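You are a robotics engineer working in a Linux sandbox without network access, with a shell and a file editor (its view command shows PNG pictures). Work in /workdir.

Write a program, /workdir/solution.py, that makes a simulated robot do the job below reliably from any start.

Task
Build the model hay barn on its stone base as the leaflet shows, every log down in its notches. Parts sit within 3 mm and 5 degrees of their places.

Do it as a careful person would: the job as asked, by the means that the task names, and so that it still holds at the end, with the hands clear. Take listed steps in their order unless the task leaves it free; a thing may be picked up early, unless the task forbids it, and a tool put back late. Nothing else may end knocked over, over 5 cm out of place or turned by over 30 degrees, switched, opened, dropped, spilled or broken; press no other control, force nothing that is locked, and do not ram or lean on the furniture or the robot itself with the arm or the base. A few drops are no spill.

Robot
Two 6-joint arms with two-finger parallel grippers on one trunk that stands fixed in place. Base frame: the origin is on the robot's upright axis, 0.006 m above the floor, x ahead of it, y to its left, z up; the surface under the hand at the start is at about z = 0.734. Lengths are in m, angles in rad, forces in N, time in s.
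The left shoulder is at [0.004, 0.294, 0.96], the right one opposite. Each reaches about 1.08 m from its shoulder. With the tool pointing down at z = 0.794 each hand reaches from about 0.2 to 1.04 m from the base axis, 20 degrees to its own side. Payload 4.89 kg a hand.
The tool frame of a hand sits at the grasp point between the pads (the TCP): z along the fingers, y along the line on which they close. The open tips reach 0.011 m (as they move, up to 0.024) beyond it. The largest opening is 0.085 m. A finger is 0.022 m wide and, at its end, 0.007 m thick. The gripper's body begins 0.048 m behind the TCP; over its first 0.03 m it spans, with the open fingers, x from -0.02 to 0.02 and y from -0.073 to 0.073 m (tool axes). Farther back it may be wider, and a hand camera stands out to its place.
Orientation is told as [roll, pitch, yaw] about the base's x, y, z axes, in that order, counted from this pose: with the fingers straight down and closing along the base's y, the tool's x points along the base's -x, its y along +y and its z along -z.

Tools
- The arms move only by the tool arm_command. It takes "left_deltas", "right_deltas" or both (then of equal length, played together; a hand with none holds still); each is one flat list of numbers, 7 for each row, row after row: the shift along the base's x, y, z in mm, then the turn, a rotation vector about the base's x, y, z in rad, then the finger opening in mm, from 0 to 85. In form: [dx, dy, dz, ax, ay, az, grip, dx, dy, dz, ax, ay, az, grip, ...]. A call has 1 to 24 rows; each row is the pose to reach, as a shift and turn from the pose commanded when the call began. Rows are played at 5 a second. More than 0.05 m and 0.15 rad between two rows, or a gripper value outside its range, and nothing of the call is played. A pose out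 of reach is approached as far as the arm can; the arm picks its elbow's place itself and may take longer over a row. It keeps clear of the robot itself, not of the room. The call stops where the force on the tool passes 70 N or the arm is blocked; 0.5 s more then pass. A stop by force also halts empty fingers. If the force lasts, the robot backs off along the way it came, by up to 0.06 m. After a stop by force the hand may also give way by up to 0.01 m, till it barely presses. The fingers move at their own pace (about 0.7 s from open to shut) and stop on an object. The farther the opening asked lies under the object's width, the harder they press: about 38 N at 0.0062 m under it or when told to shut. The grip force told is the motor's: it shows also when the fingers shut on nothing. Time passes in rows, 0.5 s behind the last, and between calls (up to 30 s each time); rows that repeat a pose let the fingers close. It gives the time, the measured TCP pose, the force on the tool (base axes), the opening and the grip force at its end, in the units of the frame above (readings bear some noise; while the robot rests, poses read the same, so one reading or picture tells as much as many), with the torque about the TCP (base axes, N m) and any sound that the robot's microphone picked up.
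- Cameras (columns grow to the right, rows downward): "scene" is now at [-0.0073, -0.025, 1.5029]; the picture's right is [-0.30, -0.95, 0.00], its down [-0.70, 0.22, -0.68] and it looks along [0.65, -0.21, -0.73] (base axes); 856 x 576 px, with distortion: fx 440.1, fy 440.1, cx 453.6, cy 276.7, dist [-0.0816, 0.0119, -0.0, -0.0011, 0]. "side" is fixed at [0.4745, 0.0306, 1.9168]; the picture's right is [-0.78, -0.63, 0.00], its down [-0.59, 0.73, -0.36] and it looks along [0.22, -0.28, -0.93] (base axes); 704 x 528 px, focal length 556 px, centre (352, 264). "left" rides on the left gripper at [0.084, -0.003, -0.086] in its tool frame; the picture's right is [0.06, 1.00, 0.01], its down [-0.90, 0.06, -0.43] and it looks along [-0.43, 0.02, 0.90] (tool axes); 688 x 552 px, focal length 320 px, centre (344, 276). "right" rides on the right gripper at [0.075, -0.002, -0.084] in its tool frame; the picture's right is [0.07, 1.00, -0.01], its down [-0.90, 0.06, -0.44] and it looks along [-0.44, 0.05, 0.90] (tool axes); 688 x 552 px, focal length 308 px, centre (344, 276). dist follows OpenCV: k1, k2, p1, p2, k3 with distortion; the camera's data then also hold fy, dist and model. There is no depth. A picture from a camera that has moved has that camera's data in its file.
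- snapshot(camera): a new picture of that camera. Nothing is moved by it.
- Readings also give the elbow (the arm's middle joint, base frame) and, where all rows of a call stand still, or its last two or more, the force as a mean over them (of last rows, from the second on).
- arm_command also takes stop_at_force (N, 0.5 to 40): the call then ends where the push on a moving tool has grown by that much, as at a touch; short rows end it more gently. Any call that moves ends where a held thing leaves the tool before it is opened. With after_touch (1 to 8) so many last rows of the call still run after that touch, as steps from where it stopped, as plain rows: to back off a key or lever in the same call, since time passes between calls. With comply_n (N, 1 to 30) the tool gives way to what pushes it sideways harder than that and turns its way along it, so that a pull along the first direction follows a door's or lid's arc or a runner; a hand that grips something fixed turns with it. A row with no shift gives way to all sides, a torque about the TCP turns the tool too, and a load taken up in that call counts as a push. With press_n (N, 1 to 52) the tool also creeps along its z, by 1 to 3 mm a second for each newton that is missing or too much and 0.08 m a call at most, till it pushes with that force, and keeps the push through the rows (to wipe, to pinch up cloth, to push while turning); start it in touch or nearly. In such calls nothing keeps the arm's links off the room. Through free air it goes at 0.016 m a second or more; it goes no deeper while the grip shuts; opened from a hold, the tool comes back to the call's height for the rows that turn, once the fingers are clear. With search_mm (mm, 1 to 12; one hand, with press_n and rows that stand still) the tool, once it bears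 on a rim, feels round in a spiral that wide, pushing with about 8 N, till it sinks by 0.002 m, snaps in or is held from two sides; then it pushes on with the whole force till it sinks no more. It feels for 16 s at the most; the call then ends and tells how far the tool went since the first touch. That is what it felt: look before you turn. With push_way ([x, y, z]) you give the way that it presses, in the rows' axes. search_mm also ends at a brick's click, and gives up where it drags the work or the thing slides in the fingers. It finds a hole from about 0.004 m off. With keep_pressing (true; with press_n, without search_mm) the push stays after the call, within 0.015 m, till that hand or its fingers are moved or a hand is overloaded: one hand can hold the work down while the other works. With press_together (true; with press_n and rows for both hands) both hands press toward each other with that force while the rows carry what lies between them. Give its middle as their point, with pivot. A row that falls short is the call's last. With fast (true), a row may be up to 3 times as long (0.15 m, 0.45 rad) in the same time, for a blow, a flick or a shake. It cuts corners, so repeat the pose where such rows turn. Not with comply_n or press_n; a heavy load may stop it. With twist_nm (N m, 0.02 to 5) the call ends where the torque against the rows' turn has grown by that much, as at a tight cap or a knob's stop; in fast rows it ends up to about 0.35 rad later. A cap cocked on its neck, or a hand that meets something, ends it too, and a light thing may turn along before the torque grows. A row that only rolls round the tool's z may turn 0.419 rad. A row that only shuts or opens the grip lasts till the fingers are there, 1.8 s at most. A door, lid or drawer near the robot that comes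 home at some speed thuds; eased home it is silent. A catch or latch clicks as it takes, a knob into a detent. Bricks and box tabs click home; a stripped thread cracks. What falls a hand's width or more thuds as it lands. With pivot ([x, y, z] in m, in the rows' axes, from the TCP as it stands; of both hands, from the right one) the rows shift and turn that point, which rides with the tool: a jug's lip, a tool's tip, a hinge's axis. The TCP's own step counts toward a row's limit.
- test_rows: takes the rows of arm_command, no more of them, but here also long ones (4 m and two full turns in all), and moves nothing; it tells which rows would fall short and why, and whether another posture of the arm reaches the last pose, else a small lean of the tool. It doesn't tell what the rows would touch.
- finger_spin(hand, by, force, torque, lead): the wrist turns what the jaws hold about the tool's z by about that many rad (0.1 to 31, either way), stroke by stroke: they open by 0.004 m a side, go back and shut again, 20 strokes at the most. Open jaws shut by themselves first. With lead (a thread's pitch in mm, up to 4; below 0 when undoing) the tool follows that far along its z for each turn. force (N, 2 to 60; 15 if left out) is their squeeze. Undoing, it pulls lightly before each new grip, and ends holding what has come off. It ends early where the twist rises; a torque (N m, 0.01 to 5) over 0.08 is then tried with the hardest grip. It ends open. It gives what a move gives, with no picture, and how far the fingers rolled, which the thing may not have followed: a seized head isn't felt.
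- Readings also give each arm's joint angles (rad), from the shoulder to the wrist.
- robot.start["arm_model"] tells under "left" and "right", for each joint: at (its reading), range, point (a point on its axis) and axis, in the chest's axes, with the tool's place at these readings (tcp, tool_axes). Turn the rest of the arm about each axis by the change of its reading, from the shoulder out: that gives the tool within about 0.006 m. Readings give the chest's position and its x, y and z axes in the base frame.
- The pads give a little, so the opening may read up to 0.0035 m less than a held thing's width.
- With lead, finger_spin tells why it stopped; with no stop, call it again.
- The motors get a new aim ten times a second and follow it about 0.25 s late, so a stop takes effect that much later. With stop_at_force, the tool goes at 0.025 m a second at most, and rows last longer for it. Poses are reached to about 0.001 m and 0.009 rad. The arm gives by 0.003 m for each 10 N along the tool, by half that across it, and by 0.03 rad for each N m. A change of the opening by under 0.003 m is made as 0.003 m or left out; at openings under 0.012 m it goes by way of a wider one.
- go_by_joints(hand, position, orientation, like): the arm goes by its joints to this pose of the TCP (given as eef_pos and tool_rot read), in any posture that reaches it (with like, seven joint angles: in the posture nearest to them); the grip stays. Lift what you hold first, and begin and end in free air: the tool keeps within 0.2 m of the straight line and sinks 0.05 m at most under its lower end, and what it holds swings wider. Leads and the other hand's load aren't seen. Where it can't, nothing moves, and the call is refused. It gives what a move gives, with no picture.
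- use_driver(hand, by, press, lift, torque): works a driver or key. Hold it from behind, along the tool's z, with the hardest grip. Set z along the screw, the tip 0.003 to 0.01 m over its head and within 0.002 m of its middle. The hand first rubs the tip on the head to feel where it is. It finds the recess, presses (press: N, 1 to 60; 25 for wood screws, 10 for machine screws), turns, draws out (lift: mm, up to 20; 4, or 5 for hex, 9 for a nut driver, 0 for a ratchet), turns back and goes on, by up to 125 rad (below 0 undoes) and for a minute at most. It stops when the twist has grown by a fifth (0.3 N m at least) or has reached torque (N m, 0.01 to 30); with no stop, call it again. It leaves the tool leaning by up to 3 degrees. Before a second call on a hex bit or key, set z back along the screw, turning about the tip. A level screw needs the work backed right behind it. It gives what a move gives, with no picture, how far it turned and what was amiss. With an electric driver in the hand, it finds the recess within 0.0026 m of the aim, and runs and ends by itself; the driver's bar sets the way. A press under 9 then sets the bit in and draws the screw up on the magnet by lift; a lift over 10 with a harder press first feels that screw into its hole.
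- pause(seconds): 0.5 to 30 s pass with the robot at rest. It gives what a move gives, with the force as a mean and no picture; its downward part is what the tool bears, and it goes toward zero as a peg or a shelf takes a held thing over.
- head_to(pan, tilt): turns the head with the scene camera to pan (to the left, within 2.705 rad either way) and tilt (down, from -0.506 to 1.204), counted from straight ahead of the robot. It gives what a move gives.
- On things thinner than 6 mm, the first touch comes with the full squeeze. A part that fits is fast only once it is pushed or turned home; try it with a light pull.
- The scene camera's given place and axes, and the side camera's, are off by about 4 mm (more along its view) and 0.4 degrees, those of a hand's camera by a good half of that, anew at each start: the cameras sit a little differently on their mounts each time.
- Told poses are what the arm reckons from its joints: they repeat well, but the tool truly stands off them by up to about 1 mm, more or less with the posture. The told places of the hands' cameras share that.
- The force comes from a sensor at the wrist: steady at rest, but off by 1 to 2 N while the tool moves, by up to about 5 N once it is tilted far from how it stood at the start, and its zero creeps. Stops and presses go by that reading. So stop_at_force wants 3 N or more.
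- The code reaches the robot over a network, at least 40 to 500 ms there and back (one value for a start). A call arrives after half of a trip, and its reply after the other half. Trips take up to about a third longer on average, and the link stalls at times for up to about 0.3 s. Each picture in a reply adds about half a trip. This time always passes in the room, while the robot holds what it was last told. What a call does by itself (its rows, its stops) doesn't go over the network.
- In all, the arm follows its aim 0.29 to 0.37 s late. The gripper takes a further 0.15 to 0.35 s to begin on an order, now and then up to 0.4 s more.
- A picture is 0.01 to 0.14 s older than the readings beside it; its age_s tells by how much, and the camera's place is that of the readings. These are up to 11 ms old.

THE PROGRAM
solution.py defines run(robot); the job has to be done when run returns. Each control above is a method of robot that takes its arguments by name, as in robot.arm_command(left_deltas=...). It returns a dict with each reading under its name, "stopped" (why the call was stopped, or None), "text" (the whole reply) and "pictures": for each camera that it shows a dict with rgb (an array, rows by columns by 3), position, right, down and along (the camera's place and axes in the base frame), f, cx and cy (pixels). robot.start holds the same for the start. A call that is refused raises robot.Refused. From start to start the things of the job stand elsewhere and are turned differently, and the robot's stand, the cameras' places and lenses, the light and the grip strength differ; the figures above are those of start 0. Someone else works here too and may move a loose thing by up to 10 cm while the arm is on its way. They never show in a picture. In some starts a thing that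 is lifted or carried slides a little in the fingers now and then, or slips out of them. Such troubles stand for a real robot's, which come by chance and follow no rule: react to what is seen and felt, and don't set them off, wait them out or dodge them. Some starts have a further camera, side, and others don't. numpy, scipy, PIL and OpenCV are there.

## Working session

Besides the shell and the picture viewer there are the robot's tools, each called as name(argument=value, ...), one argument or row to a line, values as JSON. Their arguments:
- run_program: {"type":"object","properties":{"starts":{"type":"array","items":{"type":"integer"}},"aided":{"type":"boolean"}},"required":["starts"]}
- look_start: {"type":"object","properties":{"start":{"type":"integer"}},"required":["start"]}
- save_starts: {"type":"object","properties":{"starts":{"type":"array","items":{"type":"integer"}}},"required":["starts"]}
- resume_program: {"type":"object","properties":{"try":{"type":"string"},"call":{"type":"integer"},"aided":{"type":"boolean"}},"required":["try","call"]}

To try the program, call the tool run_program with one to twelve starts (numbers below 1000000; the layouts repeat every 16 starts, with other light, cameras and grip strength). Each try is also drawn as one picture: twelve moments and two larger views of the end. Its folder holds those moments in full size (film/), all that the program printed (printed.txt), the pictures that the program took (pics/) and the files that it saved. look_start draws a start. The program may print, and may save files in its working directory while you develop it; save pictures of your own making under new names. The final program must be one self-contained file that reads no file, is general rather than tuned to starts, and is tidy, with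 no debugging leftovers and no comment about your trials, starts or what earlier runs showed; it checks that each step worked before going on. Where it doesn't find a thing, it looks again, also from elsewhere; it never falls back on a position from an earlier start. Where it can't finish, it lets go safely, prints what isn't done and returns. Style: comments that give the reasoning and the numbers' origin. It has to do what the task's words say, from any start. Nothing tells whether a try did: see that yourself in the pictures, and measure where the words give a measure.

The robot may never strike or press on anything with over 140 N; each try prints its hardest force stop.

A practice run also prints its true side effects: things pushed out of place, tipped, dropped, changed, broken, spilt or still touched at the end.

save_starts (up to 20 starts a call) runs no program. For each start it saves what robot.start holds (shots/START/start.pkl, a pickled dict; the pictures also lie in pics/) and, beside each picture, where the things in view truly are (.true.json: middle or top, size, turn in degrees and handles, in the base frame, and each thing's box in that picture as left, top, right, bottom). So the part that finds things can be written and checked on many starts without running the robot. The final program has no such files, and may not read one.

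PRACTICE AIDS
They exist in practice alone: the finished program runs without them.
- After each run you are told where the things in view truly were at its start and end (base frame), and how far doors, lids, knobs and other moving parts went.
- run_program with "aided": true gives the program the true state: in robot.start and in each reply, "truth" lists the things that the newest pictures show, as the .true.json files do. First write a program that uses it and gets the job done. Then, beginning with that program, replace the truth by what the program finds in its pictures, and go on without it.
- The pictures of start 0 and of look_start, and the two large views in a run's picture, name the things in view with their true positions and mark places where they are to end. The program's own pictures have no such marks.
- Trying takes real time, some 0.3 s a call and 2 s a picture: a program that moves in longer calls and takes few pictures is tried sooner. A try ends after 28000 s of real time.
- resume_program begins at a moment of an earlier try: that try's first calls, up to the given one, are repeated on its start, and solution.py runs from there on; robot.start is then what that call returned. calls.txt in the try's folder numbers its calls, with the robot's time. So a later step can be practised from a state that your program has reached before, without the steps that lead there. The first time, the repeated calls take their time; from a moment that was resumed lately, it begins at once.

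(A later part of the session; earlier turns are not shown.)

```bash
cd /workdir && cat src/10_geometry.py src/20_vision.py
```

```text
import itertools
from collections import Counter
from contextlib import suppress
from functools import cached_property, lru_cache

import cv2
import numpy as np
from numpy.linalg import inv, norm
from scipy.ndimage import gaussian_filter1d
from scipy.spatial import ConvexHull, cKDTree
from scipy.spatial.transform import Rotation

X, Y, Z = np.eye(3)
SAME = np.eye(4)
DEG = np.pi / 180


# --------------------------------------------------------------------------
# Poses and solids.  Lengths are in mm, angles in rad, poses 4 x 4 matrices.
# --------------------------------------------------------------------------

def pose(place=(0, 0, 0), turn=(0, 0, 0)):
    """The pose with this origin and this rotation vector."""
    T = np.eye(4)
    T[:3, :3] = cv2.Rodrigues(np.asarray(turn, float))[0]
    T[:3, 3] = place
    return T


def turned(axis, angle):
    return pose(turn=axis * angle)


def raised(T, height):
    return pose(Z * height) @ T


def apply(T, points):
    return points @ T[:3, :3].T + T[:3, 3]


def turn_between(A, B):
    """Rotation vector (base axes) that turns pose A into pose B."""
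    return Rotation.from_matrix(B[:3, :3] @ A[:3, :3].T).as_rotvec()


def unit(v):
    return v / (norm(v, axis=-1, keepdims=True) + 1e-12)


def along(place, direction):
    """The pose at this place with x along this direction and y level."""
    T, across = pose(place), unit(np.cross(Z, direction))
    T[:3, :3] = np.column_stack([direction, across, np.cross(direction, across)])
    return T


def level(T):
    return along(T[:3, 3], unit(T[:3, 0] * (1, 1, 0)))


class Convex:
    """The convex hull of some corners, with its faces' planes and its plain edges.
    Its warmth is its colour on the scale that View uses."""

    def __init__(self, corners, warmth=1.0):
        self.corners, self.warmth = np.array(corners, float), warmth
        hull = ConvexHull(self.corners)
        self.faces = np.unique(hull.equations.round(5) + 0.0, axis=0)
        normals = hull.equations[:, :3]
        self.edges = [np.delete(hull.simplices[i], k)
                      for (i, k), j in np.ndenumerate(hull.neighbors)
                      if i < j and normals[i] @ normals[j] < np.cos(20 * DEG)]


def prism(axis, ends, polygon, warmth=1.0):
    """A convex polygon drawn out along the x, y or z axis (0, 1, 2)."""
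    return Convex(np.vstack([np.insert(np.array(polygon, float), axis, end, axis=1)
                             for end in ends]), warmth)


def block(xs, ys, zs, warmth=1.0):
    return Convex(list(itertools.product(xs, ys, zs)), warmth)


class Shape:
    """A union of convex solids, with sample points along the edges that the union really has."""

    def __init__(self, name, solids, spacing=3.0):
        self.name, self.solids = name, solids
        most = max(len(s.faces) for s in solids)
        self.faces = np.array([np.resize(s.faces, (most, 4)) for s in solids])
        self.corners = np.vstack([s.corners for s in solids])
        self.low, self.high = self.corners.min(0), self.corners.max(0)
        self.middle = (self.low + self.high) / 2
        self.radius = norm(self.high - self.middle)
        self.half_length = self.high[0]
        points, tangents = [], []
        for solid in solids:
            for a, b in solid.corners[np.array(solid.edges)]:
                # Long edges get fewer samples per mm: the short ones alone fix a log lengthwise.
                length = norm(b - a)
                n = int(min(length, 20 + length / 3) / spacing)
                points.append(a + np.outer((np.arange(n) + 0.5) / n, b - a))
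                tangents.append(np.tile(unit(b - a), (n, 1)))
        points, tangents = np.vstack(points), np.vstack(tangents)
        # A small ring round a seam lies half in the solid; round a true edge it doesn't.
        u = unit(np.cross(tangents, [0.31, 0.57, 0.76]))
        angles = np.arange(48) * np.pi / 24
        ring = (u[:, None] * np.cos(angles)[:, None]
                + np.cross(tangents, u)[:, None] * np.sin(angles)[:, None])
        inside = self.distance((points[:, None] + 0.1 * ring).reshape(-1, 3)).reshape(-1, 48) < 1e-4
        share = inside.mean(1)
        keep = (abs(share - 0.5) > 0.07) & (share < 0.95)
        for _, twin in cKDTree(points).query_pairs(0.3):
            keep[twin] = False
        self.points, self.tangents = points[keep], tangents[keep]
        self.inward = unit((ring * inside[..., None]).sum(1))[keep]
        self.half_wedge = np.pi * share[keep]

    def distance(self, points):
        """How far points lie outside (a little too low near corners); negative inside."""
        heights = points @ self.faces[..., :3].reshape(-1, 3).T + self.faces[..., 3].ravel()
        return heights.reshape(len(points), *self.faces.shape[:2]).max(2).min(1)

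    def hides(self, eye, points):
        """Which points the solid hides from the eye (all in the shape's own frame)."""
        hidden = np.zeros(len(points), bool)
        rays = points - eye + 1e-9
        a, b = (self.low - eye) / rays, (self.high - eye) / rays
        near = np.flatnonzero(np.minimum(a, b).max(1) < np.minimum(np.maximum(a, b).min(1), 1))
        if len(near):
            # Shrunk by 0.1 mm, so that a face doesn't hide its own edges.
            height = self.faces[..., :3] @ eye + self.faces[..., 3] + 0.1
            slope = (rays[near] @ self.faces[..., :3].reshape(-1, 3).T).reshape(-1, *height.shape)
            t = -height / (slope + 1e-12)
            enter = np.where(slope < 0, t, 0).max(2)
            leave = np.where(slope >= 0, t, 1).min(2)
            hidden[near] = (enter < leave).any(1)
        return hidden


class Wires:
    """Bare straight edges, which can be fitted to a picture like a Shape."""

    def __init__(self, segments):
        a, b = np.array(segments, float).transpose(1, 0, 2)
        self.points = np.vstack([a + t * (b - a) for t in np.arange(0.05, 1, 0.1)])
        self.tangents = np.tile(unit(b - a), (10, 1))
        self.inward, self.half_wedge = 0 * self.points, np.zeros(len(self.points))

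    def hides(self, eye, points):
        return np.zeros(len(points), bool)


# --------------------------------------------------------------------------
# The kit.  Sizes are measured on the parts.  Each part has x along its length
# and z = 0 at its underside, and looks the same after half a turn about z.
# --------------------------------------------------------------------------

LOG, CHAMFER = 22.0, 4.0          # a log's width and height, and what is cut off its long edges
NOTCH_WIDTH, NOTCH_DEPTH = 22.9, 5.35
BEVEL_WIDTH, BEVEL_DEPTH = 1.0, 1.7   # at the rim of a log's or a sill's notch
END_WALL, SIDE_WALL = 66.0, 44.0  # the walls' middle lines, from the barn's middle
PLATE_TOP, SILL_TOP = 15.8, 32.2
GABLE_TOP, HOOK_HEIGHT = 44.2, 9.0
ROOF_SLOPE = 22 * DEG
EAVE = np.array([85.0, 14.3])     # on a gable: the corner between its slope and its hook
BOARD_TOP, POLE_TOP, POLE_WIDTH, PANEL_WIDTH = 6.0, 19.6, 12.0, 76.0
SLATE, GREY, PALE_WOOD = 0.2, 0.42, 0.76   # warmth, where the table has 0 and a log 1


def notched_bar(half_length, notch):
    """The stretches of a bar along x: (full ones, notched ones)."""
    inner, outer = notch - NOTCH_WIDTH / 2, notch + NOTCH_WIDTH / 2
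    return ([(-half_length, -outer), (-inner, inner), (outer, half_length)],
            [(-outer, -inner), (inner, outer)])


def log_shape(name, length, notch):
    def octagon(x, sunk, cut):
        w, h = LOG / 2, LOG / 2 - sunk
        return [(x, i * y, LOG / 2 + j * z) for i in (-1, 1) for j in (-1, 1)
                for y, z in ((w, h - cut), (w - cut, h))]

    full, necks = notched_bar(length / 2, notch)
    bodies = [Convex(octagon(a, BEVEL_DEPTH, CHAMFER) + octagon(a + BEVEL_WIDTH, 0, CHAMFER)
                     + octagon(b - BEVEL_WIDTH, 0, CHAMFER) + octagon(b, BEVEL_DEPTH, CHAMFER))
              for a, b in full]
    return Shape(name, bodies + [Convex(octagon(a, NOTCH_DEPTH, 1) + octagon(b, NOTCH_DEPTH, 1))
                                 for a, b in necks])


def gable_height(x):
    return min(EAVE[1] + (EAVE[0] - abs(x)) * np.tan(ROOF_SLOPE), GABLE_TOP)


def gable_shape():
    n, h = NOTCH_WIDTH / 2, LOG / 2
    up = np.array([np.sin(ROOF_SLOPE), np.cos(ROOF_SLOPE)])
    stretches = [(n, SIDE_WALL - n, 0), (SIDE_WALL - n, SIDE_WALL + n, NOTCH_DEPTH),
                 (SIDE_WALL + n, EAVE[0], 0)]
    half = [[(a, foot), (b, foot), (b, gable_height(b)), (a, gable_height(a))] for a, b, foot in stretches]
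    half.append([(EAVE[0], 0), (95, 0), (95, gable_height(95) + HOOK_HEIGHT / up[1]),
                 EAVE + HOOK_HEIGHT * up, EAVE])
    return Shape("gable", [block((-n, n), (-h, h), (0, GABLE_TOP - NOTCH_DEPTH), PALE_WOOD)]
                 + [prism(1, (-h, h), np.array(p) * (side, 1), PALE_WOOD)
                    for p in half for side in (-1, 1)])


def panel_shape():
    w, p = PANEL_WIDTH / 2, POLE_WIDTH / 2
    return Shape("roof panel", [block((-107.5, 107.5), (-w, w), (0, BOARD_TOP), GREY),
                                block((-100, 100), (-p, p), (BOARD_TOP, POLE_TOP))])


def base_shape():
    def tapered(xs, ys, levels, warmth):
        """A block that is drawn in on all sides by so much at each height."""
        return Convex([(x, y, z) for z, inset in levels for x in (xs[0] + inset, xs[1] - inset)
                       for y in (ys[0] + inset, ys[1] - inset)], warmth)

    full, notches = notched_bar(95, END_WALL)
    # The plate's rim is rounded.  The edge is put where a camera above it sees the outline.
    solids = [tapered((-125, 125), (-90, 90), [(1, 0.5), (14.1, 0.3), (PLATE_TOP, 10)], SLATE)]
    for y in (-SIDE_WALL, SIDE_WALL):
        ys, foot = (y - LOG / 2, y + LOG / 2), (PLATE_TOP, 0)
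        solids += [tapered(xs, ys, [foot, (SILL_TOP - BEVEL_DEPTH, 0), (SILL_TOP, BEVEL_WIDTH)], GREY) for xs in full]
        solids += [tapered(xs, ys, [foot, (SILL_TOP - NOTCH_DEPTH, 0.7)], GREY) for xs in np.add(notches, (-0.7, 0.7))]
    return Shape("stone base", solids)


SHORT = log_shape("short log", 140, SIDE_WALL)
LONG = log_shape("long log", 190, END_WALL)
GABLE, PANEL, BASE = gable_shape(), panel_shape(), base_shape()
LOGS = SHORT, LONG
HALF_TURN = turned(Z, np.pi)


def rolled(shape, angle):
    """A turn of a part about its own long axis."""
    return pose(shape.middle) @ turned(X, angle) @ pose(-shape.middle)


def alike(shape, T=SAME):
    """The poses in which a part looks as it does at T.  A log is notched above and below."""
    poses = [T, T @ HALF_TURN]
    return poses + [P @ rolled(shape, np.pi) for P in poses if shape in LOGS]


def leaflet():
    """The leaflet's steps in their order: (shape, its seats in the barn's frame).
    Each course sinks into the one below by the depth of both their notches."""
    def pair(T):
        return [T, HALF_TURN @ T]

    steps, top = [], SILL_TOP
    for shape in [SHORT, LONG] * 3 + [GABLE]:
        z = top - 2 * NOTCH_DEPTH
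        steps.append((shape, pair(pose((0, SIDE_WALL, z)) if shape is LONG
                                  else pose((END_WALL, 0, z), Z * np.pi / 2))))
        top = z + shape.high[2]
    steps.append((LONG, [pose(Z * (top - 2 * NOTCH_DEPTH))]))
    # A panel lies on the gables' slopes with its lower edge against their hooks.
    eave = pose((0, EAVE[0], z + EAVE[1]), -X * ROOF_SLOPE)
    return steps + [(PANEL, pair(eave @ pose(-Y * PANEL_WIDTH / 2)))]


STEPS = leaflet()
KIT = Counter(shape for shape, seats in STEPS for _ in seats)


def tip_reach(opening):
    """How far the fingertips stand out beyond the TCP (felt on a table top)."""
    return float(np.interp(opening, [12, 22, 30, 40, 60, 85], [24.5, 24.2, 23.7, 22.5, 19, 11]))


@lru_cache(maxsize=None)
def hand_shape(opening):
    """The gripper with its camera and wrist in the tool frame, from its outline in pictures."""
    gap, tip = opening / 2, tip_reach(opening)
    elbow = 62 + opening / 8
    solids = [block((-16, 16), (-42, 42), (-100, -66)), block((-16, 16), (-24, 24), (-66, -48)),
              block((-38, 38), (-38, 38), (-200, -98)), block((-56, -28), (-18, 18), (-120, -80)),
              block((55, 102), (-18, 18), (-125, -82)), block((-52, 52), (-52, 52), (-300, -190))]
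    for s in (-1, 1):
        def across(points):
            return np.array(points) * (s, 1)
        solids += [
            block((-11, 11), (s * gap, s * (gap + 7.5)), (tip - 7, tip)),
            block((-11, 11), (s * gap, s * (gap + 13.5)), (tip - 39, tip - 7)),
            prism(0, (-14, 14), across([(gap, tip - 39), (gap + 14, tip - 39), (gap + 30, tip - 46),
                                      (gap + 32, tip - 60), (gap, tip - 60)])),
            prism(0, (-20, 20), across([(gap, tip - 60), (gap + 14, tip - 60), (20, -84), (6, -84)])),
            prism(0, (-12, 12), across([(gap + 18, tip - 50), (gap + 30, tip - 46),
                                      (elbow, tip - 97), (elbow - 12, tip - 103)]))]
    return Shape("hand", solids, spacing=4.0)


def pad_edges(opening):
    """What a hand's camera sees of its two pads: the light strip on the near side
    (three edges), and the far edge and the tip of the gripping face."""
    gap, tip = opening / 2, tip_reach(opening)
    root = tip - 37.5
    one = np.array([[(11, gap + 1.3, root), (11, gap + 1.3, tip - 4)],
                    [(11, gap + 6.5, root), (11, gap + 6.5, tip - 8)],
                    [(11, gap + 1.8, root), (11, gap + 6.0, root)],
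                    [(-11, gap, root), (-11, gap, tip - 4)],
                    [(-7, gap, tip), (7, gap, tip)]])
    return Wires(np.vstack([one, one * (1, -1, 1)]))


# --------------------------------------------------------------------------
# Pictures, and fitting a shape's edges to them
# --------------------------------------------------------------------------

def camera_pose(picture):
    T = pose(np.asarray(picture["position"]) * 1000)
    axes = np.column_stack([picture[k] for k in ("right", "down", "along")])
    T[:3, :3] = Rotation.from_matrix(axes).as_matrix()
    return T


def sample(image, pixels):
    """The image at sub-pixel places (an array of shape rows x columns x 2)."""
    return cv2.remap(image, pixels.astype(np.float32), None, cv2.INTER_LINEAR,
                     borderMode=cv2.BORDER_REPLICATE)


def grown(mask, pixels):
    return cv2.dilate(mask.astype(np.uint8), np.ones((2 * pixels + 1,) * 2, np.uint8)) > 0


def largest_patch(mask):
    count, labels, stats, _ = cv2.connectedComponentsWithStats(mask.astype(np.uint8))
    return labels == 1 + stats[1:, cv2.CC_STAT_AREA].argmax() if count > 1 else mask


class View:
    """A picture with its camera's pose; `clear` marks what the hand itself doesn't cover."""

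    def __init__(self, picture, camera, colours=((1, 1, 1), 0.33), tool=None, opening=85):
        self.picture, self.camera, self.tool, self.eye = picture, camera, tool, camera[:3, 3]
        table_colour, log_warmth = colours
        self.rgb = (picture["rgb"] * np.mean(table_colour) / table_colour).astype(np.float32)
        soft = cv2.GaussianBlur(self.rgb, (0, 0), 0.8)
        self.light = soft.mean(2)
        # Red minus blue over brightness hardly changes in shade.  It is scaled
        # to 0 on the blue table and 1 on a log, whatever the light and the camera.
        self.warmth = (soft[..., 0] - soft[..., 2]) / (3 * self.light + 20) / float(log_warmth)
        self.clear = np.ones(self.light.shape, bool)
        if tool is not None:
            self.clear = ~grown(self.paint([(hand_shape(round(opening)), tool)]) > 0, 3)

    @cached_property
    def gradients(self):
        soft = cv2.GaussianBlur(self.rgb, (0, 0), 1.2)
        scale = 0.4 * soft.mean(2, keepdims=True) + 12
        return [cv2.Sobel(soft, cv2.CV_32F, *order) / scale for order in ((1, 0), (0, 1))]

    def colours(self, cells):
        """The table's colour and the logs' warmth in this camera, from a grid of
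        points on the table top: most show the bare table, the warmest show logs."""
        pixels = self.project(cells)
        rgb = sample(cv2.blur(self.picture["rgb"], (3, 3)), pixels)[self.shows(pixels)].astype(float)
        coolness = rgb[:, 2] / (rgb[:, 0] + 5)
        table = np.median(rgb[coolness >= np.percentile(coolness, 35)], axis=0)
        rgb *= table.mean() / table
        warmth = (rgb[:, 0] - rgb[:, 2]) / (rgb.sum(1) + 20)
        wood = warmth[warmth > 0.2]
        return table, np.percentile(wood, 70) if len(wood) > 200 else 0.33

    def project(self, points):
        """Pixels of base-frame points; those behind the camera land far outside."""
        p = self.picture
        q = (points - self.eye) @ self.camera[:3, :3]
        x, y = np.moveaxis(q[..., :2] / np.maximum(q[..., 2:], 1.0), -1, 0)
        if p.get("dist") is not None:
            k1, k2, p1, p2, k3 = p["dist"]
            r2 = np.minimum(x * x + y * y, 3.0)
            k = 1 + r2 * (k1 + r2 * (k2 + r2 * k3))
            x, y = (x * k + 2 * p1 * x * y + p2 * (r2 + 2 * x * x),
                    y * k + 2 * p2 * x * y + p1 * (r2 + 2 * y * y))
        return np.stack([p["cx"] - 0.5 + p["f"] * x, p["cy"] - 0.5 + p.get("fy", p["f"]) * y], -1)

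    def grain(self, point):
        """The mm per pixel on a level surface at this point, in the direction in which they are most."""
        ray = point - self.eye
        return (ray @ ray) / abs(ray[2]) / self.picture["f"]

    def shows(self, pixels, border=4):
        rows, columns = self.clear.shape
        u, v = np.moveaxis(np.rint(pixels).astype(int), -1, 0)
        inside = (u >= border) & (u < columns - border) & (v >= border) & (v < rows - border)
        return inside & self.clear[v.clip(0, rows - 1), u.clip(0, columns - 1)]

    def paint(self, things):
        """The warmth that these (shape, pose) pairs would give each pixel, seen from above."""
        image = np.zeros_like(self.light)
        solids = [(apply(T, solid.corners), solid.warmth) for shape, T in things for solid in shape.solids]
        for corners, warmth in sorted(solids, key=lambda solid: solid[0][:, 2].mean()):
            if ((corners - self.eye) @ self.camera[:3, 2] > 5).all():
                hull = cv2.convexHull(np.rint(self.project(corners) * 8).astype(np.int32))
                cv2.fillConvexPoly(image, hull, warmth, shift=3)
        return image

    def edges(self, shape, T, others=()):
        """The shape's edge samples in sight: their indices, pixels, image normals
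        (pointing out of the solid) and whether the solid ends there as seen from here."""
        world = apply(T, shape.points)
        index = np.flatnonzero(self.shows(self.project(world)))
        for solid, place in [(shape, T), *others]:
            back = inv(place)
            index = index[~solid.hides(apply(back, self.eye), apply(back, world[index]))]
        world = world[index]
        tangent, inward = shape.tangents[index] @ T[:3, :3].T, shape.inward[index] @ T[:3, :3].T
        pixels = self.project(world)
        normals = unit((self.project(world + tangent) - pixels)[:, ::-1] * (1, -1))
        normals *= np.where(((self.project(world + inward) - pixels) * normals).sum(1) > 0, -1, 1)[:, None]
        sideways = abs((unit(np.cross(world - self.eye, tangent)) * inward).sum(1))
        wedge = shape.half_wedge[index]
        rim = (wedge < np.pi / 2) & (sideways > np.sin(wedge - 0.04))
        # Edges under 3 px apart melt into one in the picture; the rim is then the one that shows.
        keep = np.ones(len(index), bool)
        if len(index) > 1:
            i, j = cKDTree(pixels).query_pairs(12, output_type="ndarray").T
            melt = ((abs(((pixels[i] - pixels[j]) * normals[i]).sum(1)) < 3)
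                    & (abs((normals[i] * normals[j]).sum(1)) > 0.95)
                    & (norm(np.cross(world[i] - world[j], tangent[i]), axis=1) > 0.5))
            keep[np.concatenate([i[melt], j[melt]])] = False
        keep |= rim
        return index[keep], pixels[keep], normals[keep], rim[keep]

    def match(self, shape, T, reach, others=(), by_colour=False):
        """Search `reach` pixels to each side of the shape's edges for the picture's edges.
        by_colour looks only for the warm-to-cool step at the rim, which shadows can't fake."""
        index, pixels, normals, rim = self.edges(shape, T, others)
        if by_colour:
            index, pixels, normals = index[rim], pixels[rim], normals[rim]
        if not len(index):
            return Match(self, np.zeros((0, 3)), np.zeros((0, 2)), np.zeros(0), np.zeros(0))
        steps = np.arange(-reach - 1, reach + 1.1, 0.5)
        line = pixels[:, None] + normals[:, None] * steps[:, None]
        along = (normals[:, ::-1] * (1, -1))[:, None]
        image = self.warmth if by_colour else self.rgb
        profile = np.mean([sample(image, line + k * along) for k in (-2, -1, 0, 1, 2)], 0)
        change = profile[:, :-2] - profile[:, 2:]
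        # Scaled so that 1 is a plain edge, about ten times the cameras' grain.
        if by_colour:
            strength = np.maximum(change, 0) / 0.03
        else:
            strength = norm(change, axis=2) / (0.12 * profile.mean((1, 2))[:, None] + 4)
        left, mid, right = strength[:, :-2], strength[:, 1:-1], strength[:, 2:]
        steps = steps[2:-2]
        peaks = np.where((mid >= left) & (mid > right), mid, 0)
        best = np.arange(len(index)), (peaks * np.exp(-(steps / reach) ** 2)).argmax(1)
        bend = np.maximum(2 * mid[best] - left[best] - right[best], 1e-6)
        offset = steps[best[1]] + (0.25 * (right[best] - left[best]) / bend).clip(-0.25, 0.25)
        weight = ((peaks[best] - 0.15) / 0.85).clip(0, 1)
        return Match(self, shape.points[index], normals, (pixels * normals).sum(1) + offset, weight)


class Match:
    """Edge samples of a shape, and the lines in one picture on which they were found."""

    def __init__(self, view, points, normals, levels, weight):
        self.view, self.points, self.normals = view, points, normals
        self.levels, self.weight = levels, weight

    def misses(self, T):
        return (self.view.project(apply(T, self.points)) * self.normals).sum(1) - self.levels


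def solve(misses, weight, spread, cutoff, start=None):
    """Robust least squares for parameters that are known beforehand to within `spread`.
    Misses of over `cutoff` pixels count as the wrong edge."""
    spread = np.asarray(spread, float)
    x = np.zeros(len(spread)) if start is None else start / spread
    for _ in range(3):
        r = misses(x * spread)
        J = np.column_stack([(misses((x + 1e-3 * e) * spread) - r) * 1e3 for e in np.eye(len(x))])
        # Neighbouring samples err alike, so each counts as if it were good to only 1 px.
        w = weight * np.maximum(1 - (r / cutoff) ** 2, 0) ** 2
        x = x - np.linalg.solve(J.T @ (J * w[:, None]) + np.eye(len(x)), J.T @ (w * r) + x)
    return x * spread


def nudged(T, x):
    return T @ pose(x[:3], x[3:6])


def fit(views, pieces, T, spread, others=(), colour_reach=(), reach=(3, 2)):
    """Fit the pose T of a rigid group of (shape, pose in the group) to the views.
    `spread` tells how well T is known: along and about its own x, y and z.
    Returns the pose and the share of the edges in sight that the pictures bear out."""
    x, support = np.zeros(6), 0.0
    for r, by_colour in [(r, True) for r in colour_reach] + [(r, False) for r in reach]:
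        placed = [(shape, nudged(T, x) @ inner) for shape, inner in pieces]
        found = [(view.match(*placed[i], r, [*others, *placed[:i], *placed[i + 1:]], by_colour), inner)
                 for view in views for i, (_, inner) in enumerate(pieces)]
        weight = np.concatenate([m.weight for m, _ in found])
        if len(weight) < 15:
            return T, 0.0

        def misses(x):
            moved = nudged(T, x)
            return np.concatenate([m.misses(moved @ inner) for m, inner in found])

        x = solve(misses, weight, spread, 1.2 * r if by_colour else 0.8 * r, x)
        support = float(np.mean((abs(misses(x)) < 0.9) * np.minimum(4 * weight, 1)))
    return nudged(T, x), support


def best_of(view, pieces, T, moves, others=()):
    """Of the poses T @ move, the one whose edges lie best on the picture's.  This coarse
    search keeps `fit` from settling on a neighbouring, parallel edge."""
    du, dv = view.gradients
    poses = T @ moves
    placed = [(shape, T @ inner) for shape, inner in pieces]
    score = np.zeros(len(poses))
    for i, (shape, inner) in enumerate(pieces):
        index, _, normals, _ = view.edges(*placed[i], [*others, *placed[:i], *placed[i + 1:]])
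        points = apply(inner, shape.points[index])
        for first in range(0, len(poses) if len(index) else 0, 2000):
            batch = poses[first:first + 2000]
            pixels = view.project(points @ batch[:, :3, :3].transpose(0, 2, 1) + batch[:, None, :3, 3])
            across = sample(du, pixels) * normals[:, :1] + sample(dv, pixels) * normals[:, 1:]
            score[first:first + 2000] += (np.tanh(norm(across, axis=2)) * view.shows(pixels)).sum(1)
    return poses[score.argmax()]


@lru_cache(maxsize=None)
def grid(*ranges):
    """Small moves along and about x, y and z, each range given as (farthest, step)."""
    axes = [np.arange(-far, far + step / 2, step) for far, step in ranges]
    x = np.array(list(itertools.product(*axes, *[[0.0]] * (6 - len(axes)))))
    moves = np.tile(SAME, (len(x), 1, 1))
    moves[:, :3, 3], moves[:, :3, :3] = x[:, :3], Rotation.from_rotvec(x[:, 3:]).as_matrix()
    return moves


FIXED = (0, 1)   # a range of grid that doesn't move


def likeliest(view, found, others):
    """Of several (support, shape, pose) fitted to one place, the one that explains the picture best.
    They may have much the same edges, as a log on its side and one that is the right way up do,
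    so it also counts which of them has the right colours where they differ."""
    images = [view.paint([*others, entry[1:]]) for entry in found]
    differ = view.clear & ~grown(np.ptp(images, axis=0) == 0, 1)
    size = 50 + np.count_nonzero(view.paint([found[0][1:]]) * view.clear)
    misfits = [abs(image - view.warmth.clip(0, 1))[differ].sum() / size for image in images]
    return found[np.argmax([entry[0] - 2 * misfit for entry, misfit in zip(found, misfits)])]


def wood_surface(views, floor):
    """Depth from pictures taken side by side.  Along each ray from the first camera to a
    grid on the table, the wood lies at the height where all pictures show the same grain.
    Returns these points on a grid twice as fine, and which of them are in sight and wooden."""
    def finer(array):
        return cv2.resize(array.astype(np.float32), None, fx=2, fy=2)

    def grain(view):
        # Without the broad changes of light, since the arm's shadow moves between the pictures.
        light = np.log(view.light + 10)
        return np.dstack([light - cv2.GaussianBlur(light, (0, 0), 4), 0.15 * view.warmth, view.clear])

    first = views[0]
    rise = (first.eye - floor) / (first.eye - floor)[..., 2:]
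    pixels = finer(first.project(floor))
    reference, grains = sample(grain(first), pixels), [grain(view) for view in views[1:]]
    heights, costs = np.arange(0, 200, 2.0), []
    for height in heights:
        misfits = [abs(sample(image, finer(view.project(floor + height * rise))) - reference).sum(2)
                   for view, image in zip(views[1:], grains)]
        misfits = [cv2.GaussianBlur(np.minimum(misfit, 0.1), (0, 0), 2.2) for misfit in misfits]
        # The worst picture is left out: in it the place may be hidden.
        costs.append(np.sum(misfits, 0) - np.max(misfits, 0))
    wooden = sample(first.warmth, pixels) > (SLATE + GREY) / 2
    points = finer(floor) + finer(rise) * (wooden * heights[np.argmin(costs, 0)])[..., None]
    return points, first.shows(pixels), wooden
```

```bash
cd /workdir && cat src/30_arm.py src/50_plan.py
```

```text
# --------------------------------------------------------------------------
# One arm: its reach, its moves and its camera
# --------------------------------------------------------------------------

# Link lengths as robot.start["arm_model"] tells them.
WRIST_OFFSET, WRIST_LINK, HAND_LENGTH = 134.0, 100.0, 242.0
MAX_STRETCH = 806.0   # shoulder to forearm's end; 817 would be the singular, straight elbow
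MAX_ROLL = 2.85       # the last joint ends at 3.05


class Arm:
    def __init__(self, robot, side):
        self.robot, self.side = robot, side
        self.sign = 1 if side == "left" else -1
        start = robot.start
        self.shoulder = 1000 * np.add(start["chest position"], start["arm_model"][side]["point"][0])
        # Where the tool truly is, from its told place: a shift in the base's axes, and one in its own.
        self.offset, self.runout = np.zeros(3), np.zeros(3)
        self.read(start)
        self.aim, self.opening = self.tool, min(self.width, 85.0)
        self.mount = self.told_mount = inv(self.tool) @ camera_pose(self.snapshot())
        self.colours = None
        # Here the hand is out of the other's way and leaves the head a view of the table.
        self.rest = self.tool_pose((400, 380 if side == "left" else -560, 1080))
        self.load = None   # (shape, its pose in the tool frame)

    def read(self, reply):
        told = pose(np.asarray(reply[self.side + "_eef_pos"]) * 1000)
        turn = Rotation.from_euler("xyz", reply[self.side + "_tool_rot"])
        told[:3, :3] = turn.as_matrix() @ np.diag([-1.0, 1.0, -1.0])
        self.tool = self.corrected(told)
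        self.width = 1000 * reply[self.side + "_grip_width"]
        self.force = np.asarray(reply.get(self.side + "_mean force", reply[self.side + "_contact_force"]))

    def corrected(self, told):
        return pose(self.offset) @ told @ pose(self.runout)

    def carried(self):
        """The load, if any, in a list of (shape, pose in the base frame)."""
        return [(self.load[0], self.tool @ self.load[1])] if self.load else []

    def wrist(self, place, pointing):
        """For a TCP place and tool axis: the forearm's end, the corner of the
        wrist, and the direction from that corner to the tool's axis."""
        centre = place - HAND_LENGTH * pointing
        dx, dy, _ = centre - self.shoulder
        heading = np.arctan2(dy, dx) + self.sign * np.arcsin(min(WRIST_OFFSET / np.hypot(dx, dy), 1))
        left = np.array([-np.sin(heading), np.cos(heading), 0])
        outward = unit(np.cross(pointing, left))
        corner = centre - WRIST_LINK * outward
        return corner + self.sign * WRIST_OFFSET * left, corner, outward

    def strain(self, T):
        """How far a tool pose stretches the arm, and the last joint's angle
        there, which is 0 with the camera on the shoulder's side."""
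        forearm, _, outward = self.wrist(T[:3, 3], T[:3, 2])
        return norm(forearm - self.shoulder), np.arctan2(outward @ T[:3, 1], -outward @ T[:3, 0])

    def reaches(self, T, spare=0.0):
        stretch, roll = self.strain(T)
        return stretch < MAX_STRETCH - spare and abs(roll) < MAX_ROLL

    def tool_pose(self, place, pointing=-Z, roll=0.0):
        T = pose(place)
        x = -self.wrist(T[:3, 3], pointing)[2]
        T[:3, :3] = np.column_stack([x, np.cross(pointing, x), pointing])
        return T @ turned(Z, roll)

    def drawn_in(self, T):
        """T, or a pose nearer to the shoulder if T is out of reach."""
        inward = unit((self.shoulder - T[:3, 3]) * (1, 1, 0))
        while self.strain(T)[0] > MAX_STRETCH:
            T = self.tool_pose(T[:3, 3] + 5 * inward, T[:3, 2], self.strain(T)[1])
        return T

    def viewpoint(self, point, height, back):
        """A tool pose `height` over a point and `back` toward the shoulder, which has
        the point in the part of the picture that the fingers leave free."""
        T = self.tool_pose(point + Z * height + back * unit((self.shoulder - point) * (1, 1, 0)))
        for _ in range(8):
            T = self.drawn_in(T)
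            # That part lies round a ray that leans from the tool's z a little toward the fingers.
            ray = unit(point - (T @ self.mount)[:3, 3])
            T = self.tool_pose(T[:3, 3], unit(T[:3, 2] + 0.5 * (ray - unit(T[:3, 2] - 0.27 * T[:3, 0]))))
        return self.drawn_in(T)

    def line(self, A, B, step=40.0):
        """Tool poses from A to B.  The last joint's angle is blended as such,
        so that the hand turns the way round which that joint can go."""
        roll_a, roll_b = self.strain(A)[1], self.strain(B)[1]
        n = max(1, int(np.ceil(norm(B[:3, 3] - A[:3, 3]) / step)))
        while True:
            poses = []
            for t in np.arange(1, n + 1) / n:
                mix = (1 - t) * A + t * B
                poses.append(self.tool_pose(mix[:3, 3], unit(mix[:3, 2]), (1 - t) * roll_a + t * roll_b))
            turn = max(norm(turn_between(a, b)) for a, b in zip([A] + poses, poses))
            if turn < 0.14:   # a row may turn by 0.15
                return poses
            n = int(n * turn / 0.14) + 1

    def play(self, poses, opening=None, **options):
        """Go through the poses, one to a row.  Returns whether the arm got to the end."""
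        self.opening = self.opening if opening is None else opening
        for first in range(0, len(poses), 24):
            chunk = poses[first:first + 24]
            rows = [[*apply(T - self.aim, -self.runout), *turn_between(self.aim, T), self.opening] for T in chunk]
            reply = self.robot.arm_command(**{self.side + "_deltas": np.ravel(rows).tolist()}, **options)
            self.reply = reply
            self.read(reply)
            self.aim = chunk[-1]
            if reply["stopped"]:
                self.aim = min(chunk, key=lambda T: norm(T - self.tool))
                self.settle()
                return False
        return True

    def settle(self):
        """Rows count from the pose last commanded, which the robot changes by itself at a stop
        or in a press.  With no load on the arm, that pose lies this near to the measured one."""
        shift = (self.aim - self.tool)[:3, 3].clip(-0.6, 0.6)
        self.aim = pose(turn=turn_between(self.tool, self.aim).clip(-0.005, 0.005)) @ self.tool
        self.aim[:3, 3] = self.tool[:3, 3] + shift

    def follow(self, poses, opening=None, **options):
        """Like play, for a move that ends in free air; the repeated row lets the arm, which lags, come to rest."""
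        arrived = self.play([*poses, poses[-1]], opening, **options)
        LOG_("      gap", desc(inv(self.aim) @ self.tool)) if arrived else 0
        self.settle()
        return arrived and norm(self.tool - poses[-1]) < 12

    def move(self, T, step=40.0, opening=None, **options):
        return self.follow(self.line(self.aim, T, step), opening, **options)

    def grip(self, opening):
        self.play([self.aim] * 3, opening)

    def snapshot(self):
        return self.robot.snapshot(camera=self.side)["pictures"][self.side]

    def look(self, table):
        picture = self.snapshot()
        self.tool = self.corrected(camera_pose(picture) @ inv(self.told_mount))
        where = dict(picture=picture, camera=self.tool @ self.mount, tool=self.tool, opening=self.width)
        self.colours = self.colours or View(**where).colours(table.cells)
        return View(colours=self.colours, **where)

    def calibrate_on_fingers(self):
        """The camera sits some mm off its told place.  The open fingers are a target
        whose place is known exactly: where they seem to be gives that error."""
        picture = self.snapshot()
        view, pads = View(picture, self.told_mount), [(pad_edges(self.width), SAME)]
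        seen = best_of(view, pads, SAME, grid((8, 1), (8, 1), (8, 1)))
        seen, support = fit([view], pads, seen, (3, 3, 3, 0.003, 0.003, 0.003), reach=(3, 2, 2))
        if support > 0.8:
            self.mount = inv(seen) @ self.told_mount
        return support > 0.8

    def calibrate_on_base(self, matches, base):
        """The fingers are too near to tell a turn of the camera from a shift.  Pictures of the base
        from two heights, with the hand rolled between them, agree only if that is right too.
        Returns the base's pose as this arm then sees it, and how far the hand is off its roll axis."""
        def error(x):
            return pose((*x[6:8], 0), (*x[8:], 0))

        def misses(x):
            T, back = nudged(base, x), inv(error(x))
            return np.concatenate([m.misses(m.view.tool @ back @ inv(m.view.tool) @ T) for m in matches])

        x, spread = np.zeros(10), (3, 3, 3, 1e-5, 1e-5, 0.01, 0.5, 0.5, 0.005, 0.005)
        for cutoff in (30, 4, 1.6):
            x = solve(misses, np.concatenate([m.weight for m in matches]), spread, cutoff, x)
        LOG_("calibrated", self.side, len(matches), x[:3], x[6:8], (x[8:] / DEG * 10), np.median(abs(misses(x))).round(2))
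        self.mount = pose(turn=(*x[8:], 0)) @ self.mount
        return nudged(base, x), error(x)[:3, 3]

    def correct(self, offset, runout):
        self.offset, self.runout = offset, runout
        self.aim, self.tool = self.corrected(self.aim), self.corrected(self.tool)


# --------------------------------------------------------------------------
# Planning: which hand takes which part how, and along which way
# --------------------------------------------------------------------------

HOVER = 60.0   # lifted by this much, a part or a fingertip passes over a gable on the table
OVER_SEAT = 25.0
LOOKOUT = 260.0   # from this height a hand's camera has a part and its surroundings in view


def hold_of(shape, face, offset):
    """How deep the fingertips may go (as y and z on the part) and how wide the part is between
    them.  They come from `face`, counted in quarter turns from the part's top, and end a few
    mm short of what the part may be lying on."""
    if shape is PANEL:
        return [((0, BOARD_TOP + 2.5), POLE_WIDTH), ((22 * face, BOARD_TOP / 2), BOARD_TOP),
                ((0, 4), PANEL_WIDTH)][abs(face)]
    height = gable_height(offset) if shape is GABLE else LOG
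    return [((0, max(3.5, height - 28)), LOG), (((3.5 - LOG / 2) * face, height / 2), height),
            ((0, min(height - 6, 26)), LOG)][abs(face)]


class Grasp:
    """A way to hold a part: `offset` along it, the tool pitched along it (the
    camera's side up if above 0), or rolled across it to reach farther."""

    def __init__(self, shape, face, offset, pitch, roll):
        tip, self.width = hold_of(shape, face, offset)
        self.face = face
        # 5 mm to spare on each side still lets a finger into the 20 mm between neighbours.
        self.opening = min(round(self.width * (1 + abs(roll) / 2) + 10), 85)
        self.cost = abs(offset) / 25 + abs(pitch) / (15 * DEG) + abs(roll) / (2.5 * DEG)
        # The pads bear 8 mm from their tips, and are 22 mm wide.
        pad = pose((offset, *tip), -X * face * np.pi / 2) @ pose(Z * (8 * np.cos(pitch) + 11 * abs(np.sin(pitch))))
        tool = turned(Y, np.pi + pitch) @ pose(Z * (8 - tip_reach(self.width)))
        # Rolled, the lower finger needs room.
        self.tool = pad @ pose(Z * (self.opening / 2 + 5) * abs(np.sin(roll)), X * roll) @ tool
        self.params = face, offset, round(pitch / DEG), round(roll / DEG)  # LOG_


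@lru_cache(maxsize=None)
def grasps(shape, faces=(0,), rolls=(0,)):
    """The grasps of a part, the plainest first."""
    def offsets(face):
        # They keep off the notches and the panel's stones.  A gable that lies flat has only the two
        # horns beside its top notch to bear on.  A panel is held with an end in the camera's view.
        if shape is GABLE and face % 2:
            return -12, 12
        if shape is PANEL:
            return -14, -28
        half = {SHORT: (9, 18, 60), LONG: (20, 40, 84), GABLE: (18, 36, 60)}[shape]
        return 0, *half, *np.negative(half)

    return sorted((Grasp(shape, face, offset, pitch * DEG, roll * DEG)
                   for face in faces for offset in offsets(face)
                   for pitch in range(-32, 49, 8) for roll in rolls), key=lambda grasp: grasp.cost)


def backed_off(T, distance):
    """A tool pose drawn back between the open fingers, as steeply upward as that allows."""
    return pose(distance * unit(Z - T[2, 1] * T[:3, 1])) @ T


def too_close(a, A, b, B, margin):
    if norm(apply(A, a.middle) - apply(B, b.middle)) > a.radius + b.radius + margin:
        return False
    relative = inv(B) @ A
    for one, other, T in ((a, b, relative), (b, a, inv(relative))):
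        points = apply(T, one.points)
        points = points[((points > other.low - margin) & (points < other.high + margin)).all(1)]
        if len(points) and other.distance(points).min() < margin:
            return True
    return False


class Move:
    """One carry: an arm takes `part`, seen as being at pose `start`, and lets it go at pose `end`
    on the barn's `seat`.  Without a seat it is set down on the table, the right way up."""

    def __init__(self, arm, grasp, part, start, end=None, seat=None):
        self.arm, self.grasp, self.part, self.start, self.end, self.seat = arm, grasp, part, start, end, seat

    def cost(self):
        strains = [self.arm.strain(T @ self.grasp.tool) for T in (self.start, self.end)]
        return (norm((self.end - self.start)[:3, 3]) / 250
                + sum(roll ** 2 / 8 + max(stretch - 780, 0) / 40 for stretch, roll in strains))


class Slide:
    """For a part that can't be gripped where it lies: the shut fingertips
    press on its top at pose `tool` and draw it over the table by `shift`."""

    def __init__(self, arm, part, tool, shift):
        self.arm, self.part, self.tool, self.shift = arm, part, tool, shift


class Planner:
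    def __init__(self, table, arms):
        self.table, self.arms = table, arms
        self.failed = []   # tool poses at which a grasp didn't work
        self.taken = []    # (shape, pose) pairs for which there turned out to be no room

    def other(self, arm):
        return self.arms[arm is self.arms[0]]

    def obstacles(self, but=None):
        table = self.table
        return [*table.standing()[::-1], (table.backdrop, table.top), *table.lying(but)]

    def is_clear(self, arm, T, opening, obstacles, margin, load=None):
        """Whether the hand at T, its load and the wrist keep off the table and the obstacles."""
        bodies = [(hand_shape(round(opening)), T)] + ([(load[0], T @ load[1])] if load else [])
        if any(apply(P, shape.corners)[:, 2].min() < self.table.height + margin for shape, P in bodies):
            return False
        forearm, corner, outward = arm.wrist(T[:3, 3], T[:3, 2])
        links = np.array([0.8 * forearm + 0.2 * arm.shoulder, forearm, (forearm + corner) / 2,
                          corner - 25 * outward, corner + 50 * outward])
        room = 60 + margin   # the wrist's housings are 100 to 120 mm thick
        return links[:, 2].min() > self.table.height + room and not any(
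            shape.distance(apply(inv(P), links)).min() < room
            or any(too_close(*body, shape, P, margin) for body in bodies) for shape, P in obstacles)

    def can_stand(self, arm, T, opening, obstacles, approach=HOVER):
        """Whether the hand can come down to T with its fingers open."""
        poses = [T, backed_off(T, approach / 3), backed_off(T, approach)]
        return (T[2, 2] < -0.5 and arm.reaches(T) and arm.reaches(poses[-1])
                and not any(norm((T - failed) * (40, 40, 40, 1)) < 6 for failed in self.failed)
                and all(self.is_clear(arm, P, opening, obstacles, 1.5) for P in poses))

    def is_covered(self, part):
        return any(too_close(part.shape, raised(part.T, lift), *other, -2.5)
                   for lift in (12, 28, 44, 60) for other in self.table.standing() + self.table.lying(part))

    def seatings(self, shape):
        """The ways (cost, arm, grasp, the part's pose, seat) to put such a part on the barn now."""
        wanted, seats = self.table.next_step()
        barn, obstacles, found = self.table.barn, self.obstacles(), []
        # A panel has 3.8 mm of room between the hooks and the ridge log, and comes down clear of both.
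        # On the roof's far side it may be out of reach at its slope.  It is then held flatter
        # and let go with its upper edge on the gables; it tips the last bit by itself.
        edge = pose(-Y * PANEL_WIDTH / 2)
        tilts = [(flatter / 4, pose(-1.4 * Y) @ edge @ turned(X, flatter * DEG) @ inv(edge))
                 for flatter in (0, 7, 14, 21)] if shape is PANEL else [(0, SAME)]
        ways = sorted(((grasp.cost + cost, grasp, tilt) for grasp in grasps(shape) for cost, tilt in tilts),
                      key=lambda way: way[0])
        for cost, grasp, tilt in ways if shape is wanted else ():
            # A much more awkward way is worse than setting the part down to take it anew.
            if found and cost > found[0][0] + 2.2:
                break
            found += [(cost, arm, grasp, T, seat) for arm in self.arms for seat in seats
                      for T in alike(shape, barn @ seat @ tilt)[:2]
                      if self.can_stand(arm, T @ grasp.tool, grasp.opening, obstacles, OVER_SEAT)]
        return found

    def next_move(self):
        """What to carry or slide next, or None if nothing can be done."""
        table = self.table
        shape = table.next_step()[0]
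        free = [part for part in table.loose if not self.is_covered(part)]
        wanted = [part for part in table.loose if part.shape is shape]
        # What has fallen on or against the barn must go first.  If no wanted
        # part can be taken, it may help to clear away one of its neighbours.
        on_barn = [part for part in free if table.is_askew(part)
                   and any(too_close(part.shape, part.T, *piece, 6) for piece in table.standing())]
        beside = [part for part in free if any(part is not other and too_close(
            part.shape, part.T, other.shape, other.T, 22) for other in wanted)]
        for parts in (on_barn, [part for part in wanted if part in free], beside):
            move = parts and (self.straight_to_seat([part for part in parts if part.shape is shape])
                              or self.to_table(parts, (0,)) or self.to_table(parts, (1, -1, 2))
                              or self.slide(parts))
            if move:
                return move
        return None

    def straight_to_seat(self, parts):
        if not parts:
            return None
        # These parts are no obstacle to their own seating.
        loose, self.table.loose = self.table.loose, [p for p in self.table.loose if [p] != parts]
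        seatings, self.table.loose = self.seatings(parts[0].shape), loose
        moves = [(cost, Move(arm, grasp, part, start, end, seat)) for cost, arm, grasp, end, seat in seatings
                 for part in parts for start in alike(part.shape, part.T)[:2]]
        return next((move for _, move in sorted(moves, key=lambda entry: entry[0] + entry[1].cost())
                     if self.can_take(move)), None)

    def can_take(self, move):
        return self.can_stand(move.arm, move.start @ move.grasp.tool, move.grasp.opening, self.obstacles(move.part))

    def to_table(self, parts, faces):
        """Any way to take one of these parts by one of these faces."""
        # A panel's pole is too low for a rolled hand to get a hold on it.
        moves = [Move(arm, grasp, part, start) for part in parts
                 for grasp in grasps(part.shape, faces, (0,) if part.shape is PANEL else (0, -10, 10, -18, 18))
                 for arm in sorted(self.arms, key=lambda arm: norm(arm.shoulder - part.middle))
                 for start in alike(part.shape, part.T)[:2]]
        for move in sorted(moves, key=lambda move: move.grasp.cost):
            load = move.part.shape, inv(move.grasp.tool)
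            if self.can_take(move) and (not move.grasp.face or self.meeting(move.arm, load, move.grasp.opening)):
                return move
        return None

    def slide(self, parts):
        """The shortest slide that brings one of these parts into the open and within easy reach."""
        table = self.table
        for distance, part in itertools.product(range(40, 420, 30), parts):
            shape, obstacles = part.shape, self.obstacles(part)
            for angle in np.arange(0, 360, 15) * DEG:
                shift = distance * (level(part.T) @ turned(Z, angle))[:3, 0]
                end = pose(shift) @ part.T
                # Pushed sideways at its top, a gable or a log falls over.
                if ((shape is PANEL or abs(np.sin(angle)) < 0.6)
                        and table.on_top(apply(end, shape.corners), 30).all()
                        and any(arm.reaches(arm.tool_pose(part.middle + shift + Z * HOVER), 20) for arm in self.arms)
                        and not any(too_close(shape, end, *other, 22) for other in obstacles)
                        and not any(too_close(shape, pose(shift * gone / distance) @ part.T, *other, min(gone / 8 - 5, 6))
                                    for gone in range(20, distance, 20) for other in obstacles)
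                        and (found := self.pressing(part, shift))):
                    return found
        return None

    def pressing(self, part, shift):
        """A slide of this part by this shift, with the tool as upright as it can be; or None."""
        obstacles, lengthwise = self.obstacles(part), unit(shift) @ part.T[:3, 0]
        # Drawn lengthwise, a part also follows a finger on its leading end.
        offsets = [0, 0.75 * part.shape.half_length * np.sign(lengthwise)][:2 if abs(lengthwise) > 0.8 else 1]
        for offset, lean, arm, roll in itertools.product(
                offsets, np.arange(0, 51, 10) * DEG, self.arms, (0, 2.8, -2.8, 1.4, -1.4)):
            # The tips creep ahead on the part as they draw it, so they begin a little behind.
            plumb = part.middle + offset * part.T[:3, 0] - 2.5 * unit(shift) + np.outer(np.arange(60, -20, -0.5), Z)
            top = plumb[(clearance(plumb, [(part.shape, part.T)]) < 0.3).argmax()]
            outward = unit((top - arm.shoulder) * (1, 1, 0))
            T = arm.tool_pose(top, np.sin(lean) * outward - np.cos(lean) * Z, roll)
            # It is the lowest edge of the tips that bears.
            T = T @ pose((*((11, 7) * (3 * T[2, :2] / max(np.sin(lean), 0.1)).clip(-1, 1)), -tip_reach(0)))
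            if all(self.can_stand(arm, pose(t * shift) @ T, 0, obstacles) for t in (0, 1, 0.5, 0.25, 0.75)):
                return Slide(arm, part, T, shift)
        return None

    def free_spot(self, arm, face):
        """A pose on the table for the part in this hand, with `face` up; if
        possible one from which it can be taken straight to its seat."""
        table, (shape, held), obstacles = self.table, arm.load, self.obstacles() + self.taken
        now = arm.aim @ held
        resting = turned(Z, np.arctan2(now[1, 0], now[0, 0])) @ turned(X, face * np.pi / 2)
        resting = raised(resting, -apply(resting, shape.corners)[:, 2].min())
        places = table.cells[::16, ::16].reshape(-1, 3)
        detour = norm(places - now[:3, 3], axis=1) + 0.5 * norm(places - table.barn[:3, 3], axis=1)
        takers = list(dict.fromkeys(way[1:3] for way in self.seatings(shape) if not face))[:2]
        for choosy in (bool(takers), False):
            for place, turn in itertools.product(places[np.argsort(detour)], sorted(range(-150, 181, 30), key=abs)):
                T = pose(place, Z * turn * DEG) @ resting
                if not (arm.reaches(T @ inv(held), 15) and table.on_top(apply(T, shape.corners), 45).all()):
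                    continue
                handy = [(taker, P @ grasp.tool, grasp.opening) for taker, grasp in takers
                         for P in alike(shape, T)[:2] if taker.reaches(P @ grasp.tool, 25)]
                if ((handy or not choosy) and not any(too_close(shape, T, *other, 25) for other in obstacles)
                        and self.can_stand(arm, raised(T, 2) @ inv(held), arm.width + 14, obstacles)
                        and (not choosy or any(self.can_stand(*way, obstacles) for way in handy))):
                    return T
        return None

    def meeting(self, giver, load, opening):
        """A part that lay on its side or back is turned up by passing it to the other hand, which
        takes it from its top.  Returns that hand's grasp, its tool pose on the part, and a pose for
        the part at which the two hands come from above left and above right; or None."""
        (shape, held), taker, obstacles = load, self.other(giver), self.obstacles()
        giving = inv(held)
        middle = np.mean([arm.shoulder for arm in self.arms], 0) + 500 * X
        cells = self.table.cells[::24, ::24].reshape(-1, 3)
        places = sorted((cell + Z * height for cell in cells[self.table.on_top(cells, 110)]
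                         for height in (80, 130, 190) if norm((cell - middle)[:2]) < 280),
                        key=lambda place: place[2] + 0.3 * norm((place - middle)[:2]))
        pairs = ((grasp, P @ grasp.tool) for grasp in grasps(shape) for P in alike(shape))
        fitting = ((grasp, taking) for grasp, taking in pairs if -0.7 < giving[:3, 2] @ taking[:3, 2] < 0.3
                   and not any(too_close(hand_shape(opening), giving @ pose(-Z * a),
                                         hand_shape(grasp.opening), taking @ pose(-Z * b), 6)
                               for a, b in ((0, 0), (0, 25), (25, 0))))
        for grasp, taking in itertools.islice(fitting, 4):
            up, left = -unit(giving[:3, 2] + taking[:3, 2]), giver.sign * unit(taking[:3, 2] - giving[:3, 2])
            between = pose(shape.middle)
            between[:3, :3] = np.column_stack([np.cross(left, up), left, up])
            for place, turn in itertools.product(places, (0, -25, 25)):
                T = pose(place, Z * turn * DEG) @ inv(between)
                if (giver.reaches(T @ giving, 40) and taker.reaches(T @ taking, 40)
                        and self.is_clear(giver, T @ giving, opening, obstacles, 20, load)
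                        and self.is_clear(taker, T @ taking, grasp.opening, obstacles, 20)):
                    return grasp, taking, T
        return None

    def lookout(self, point):
        """An arm, and a pose for it, well clear of everything, from which to look at a point.
        It is the nearer arm, unless one has a load: that one looks, from as low as will do."""
        arm = min(self.arms, key=lambda arm: (not arm.load, norm(arm.shoulder - point)))
        for back in range(20, 400, 20):
            T = arm.viewpoint(np.array([*point[:2], self.table.height]), 170 if arm.load else LOOKOUT, back)
            if self.is_clear(arm, T, 85, self.obstacles(), 30 if arm.load else 60, arm.load):
                break
        return arm, T

    def way(self, arm, goal, opening):
        """Tool poses to the goal, or None: a straight line, lifted or drawn toward the robot
        where something is in the way.  A load is carried low, so that it can't fall far."""
        other, step = self.other(arm), 30 if arm.load else 40
        obstacles = [*self.obstacles(), (hand_shape(round(other.width)), other.aim), *other.carried()]
        ends = arm.aim, goal
        if arm.load:
            ends = [raised(T, min(arm.aim[2, 3], goal[2, 3]) - T[2, 3]) for T in ends]
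        line = arm.line(*ends, step)[:-1]
        detours = sorted(itertools.product((0, 30, 60, 110), range(0, 330, 15)), key=lambda d: 3 * d[0] + d[1])

        def aside(T, back, up):
            return arm.drawn_in(pose(Z * up - back * self.table.top[:3, 0]) @ T)

        needed = []
        for T in line:
            # Near its two ends a way can't keep farther off than they are.
            margin = min(14, *(0.4 * norm((T - end)[:2, 3]) for end in ends))
            needed.append(next((d for d in detours if self.is_clear(
                arm, aside(T, *d), max(opening, arm.width), obstacles, margin, arm.load)), None))
            if needed[-1] is None:
                return None
        # The arm cuts corners, so a detour begins a step early and is ramped.
        needed = np.array([(0, (arm.aim - ends[0])[2, 3]), *needed, (0, (goal - ends[1])[2, 3])])
        index = np.arange(len(needed))
        ramp = step * np.maximum(abs(index[:, None] - index) - 1, 0)
        needed = (needed - ramp[..., None]).max(1)
        corners = [arm.aim, *(aside(T, *d) for T, d in zip([ends[0], *line, ends[1]], needed)), goal]
        return [T for A, B in zip(corners, corners[1:]) if norm(A - B) > 0.01
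                for T in arm.line(A, B, 1.2 * step)] + [goal]
```

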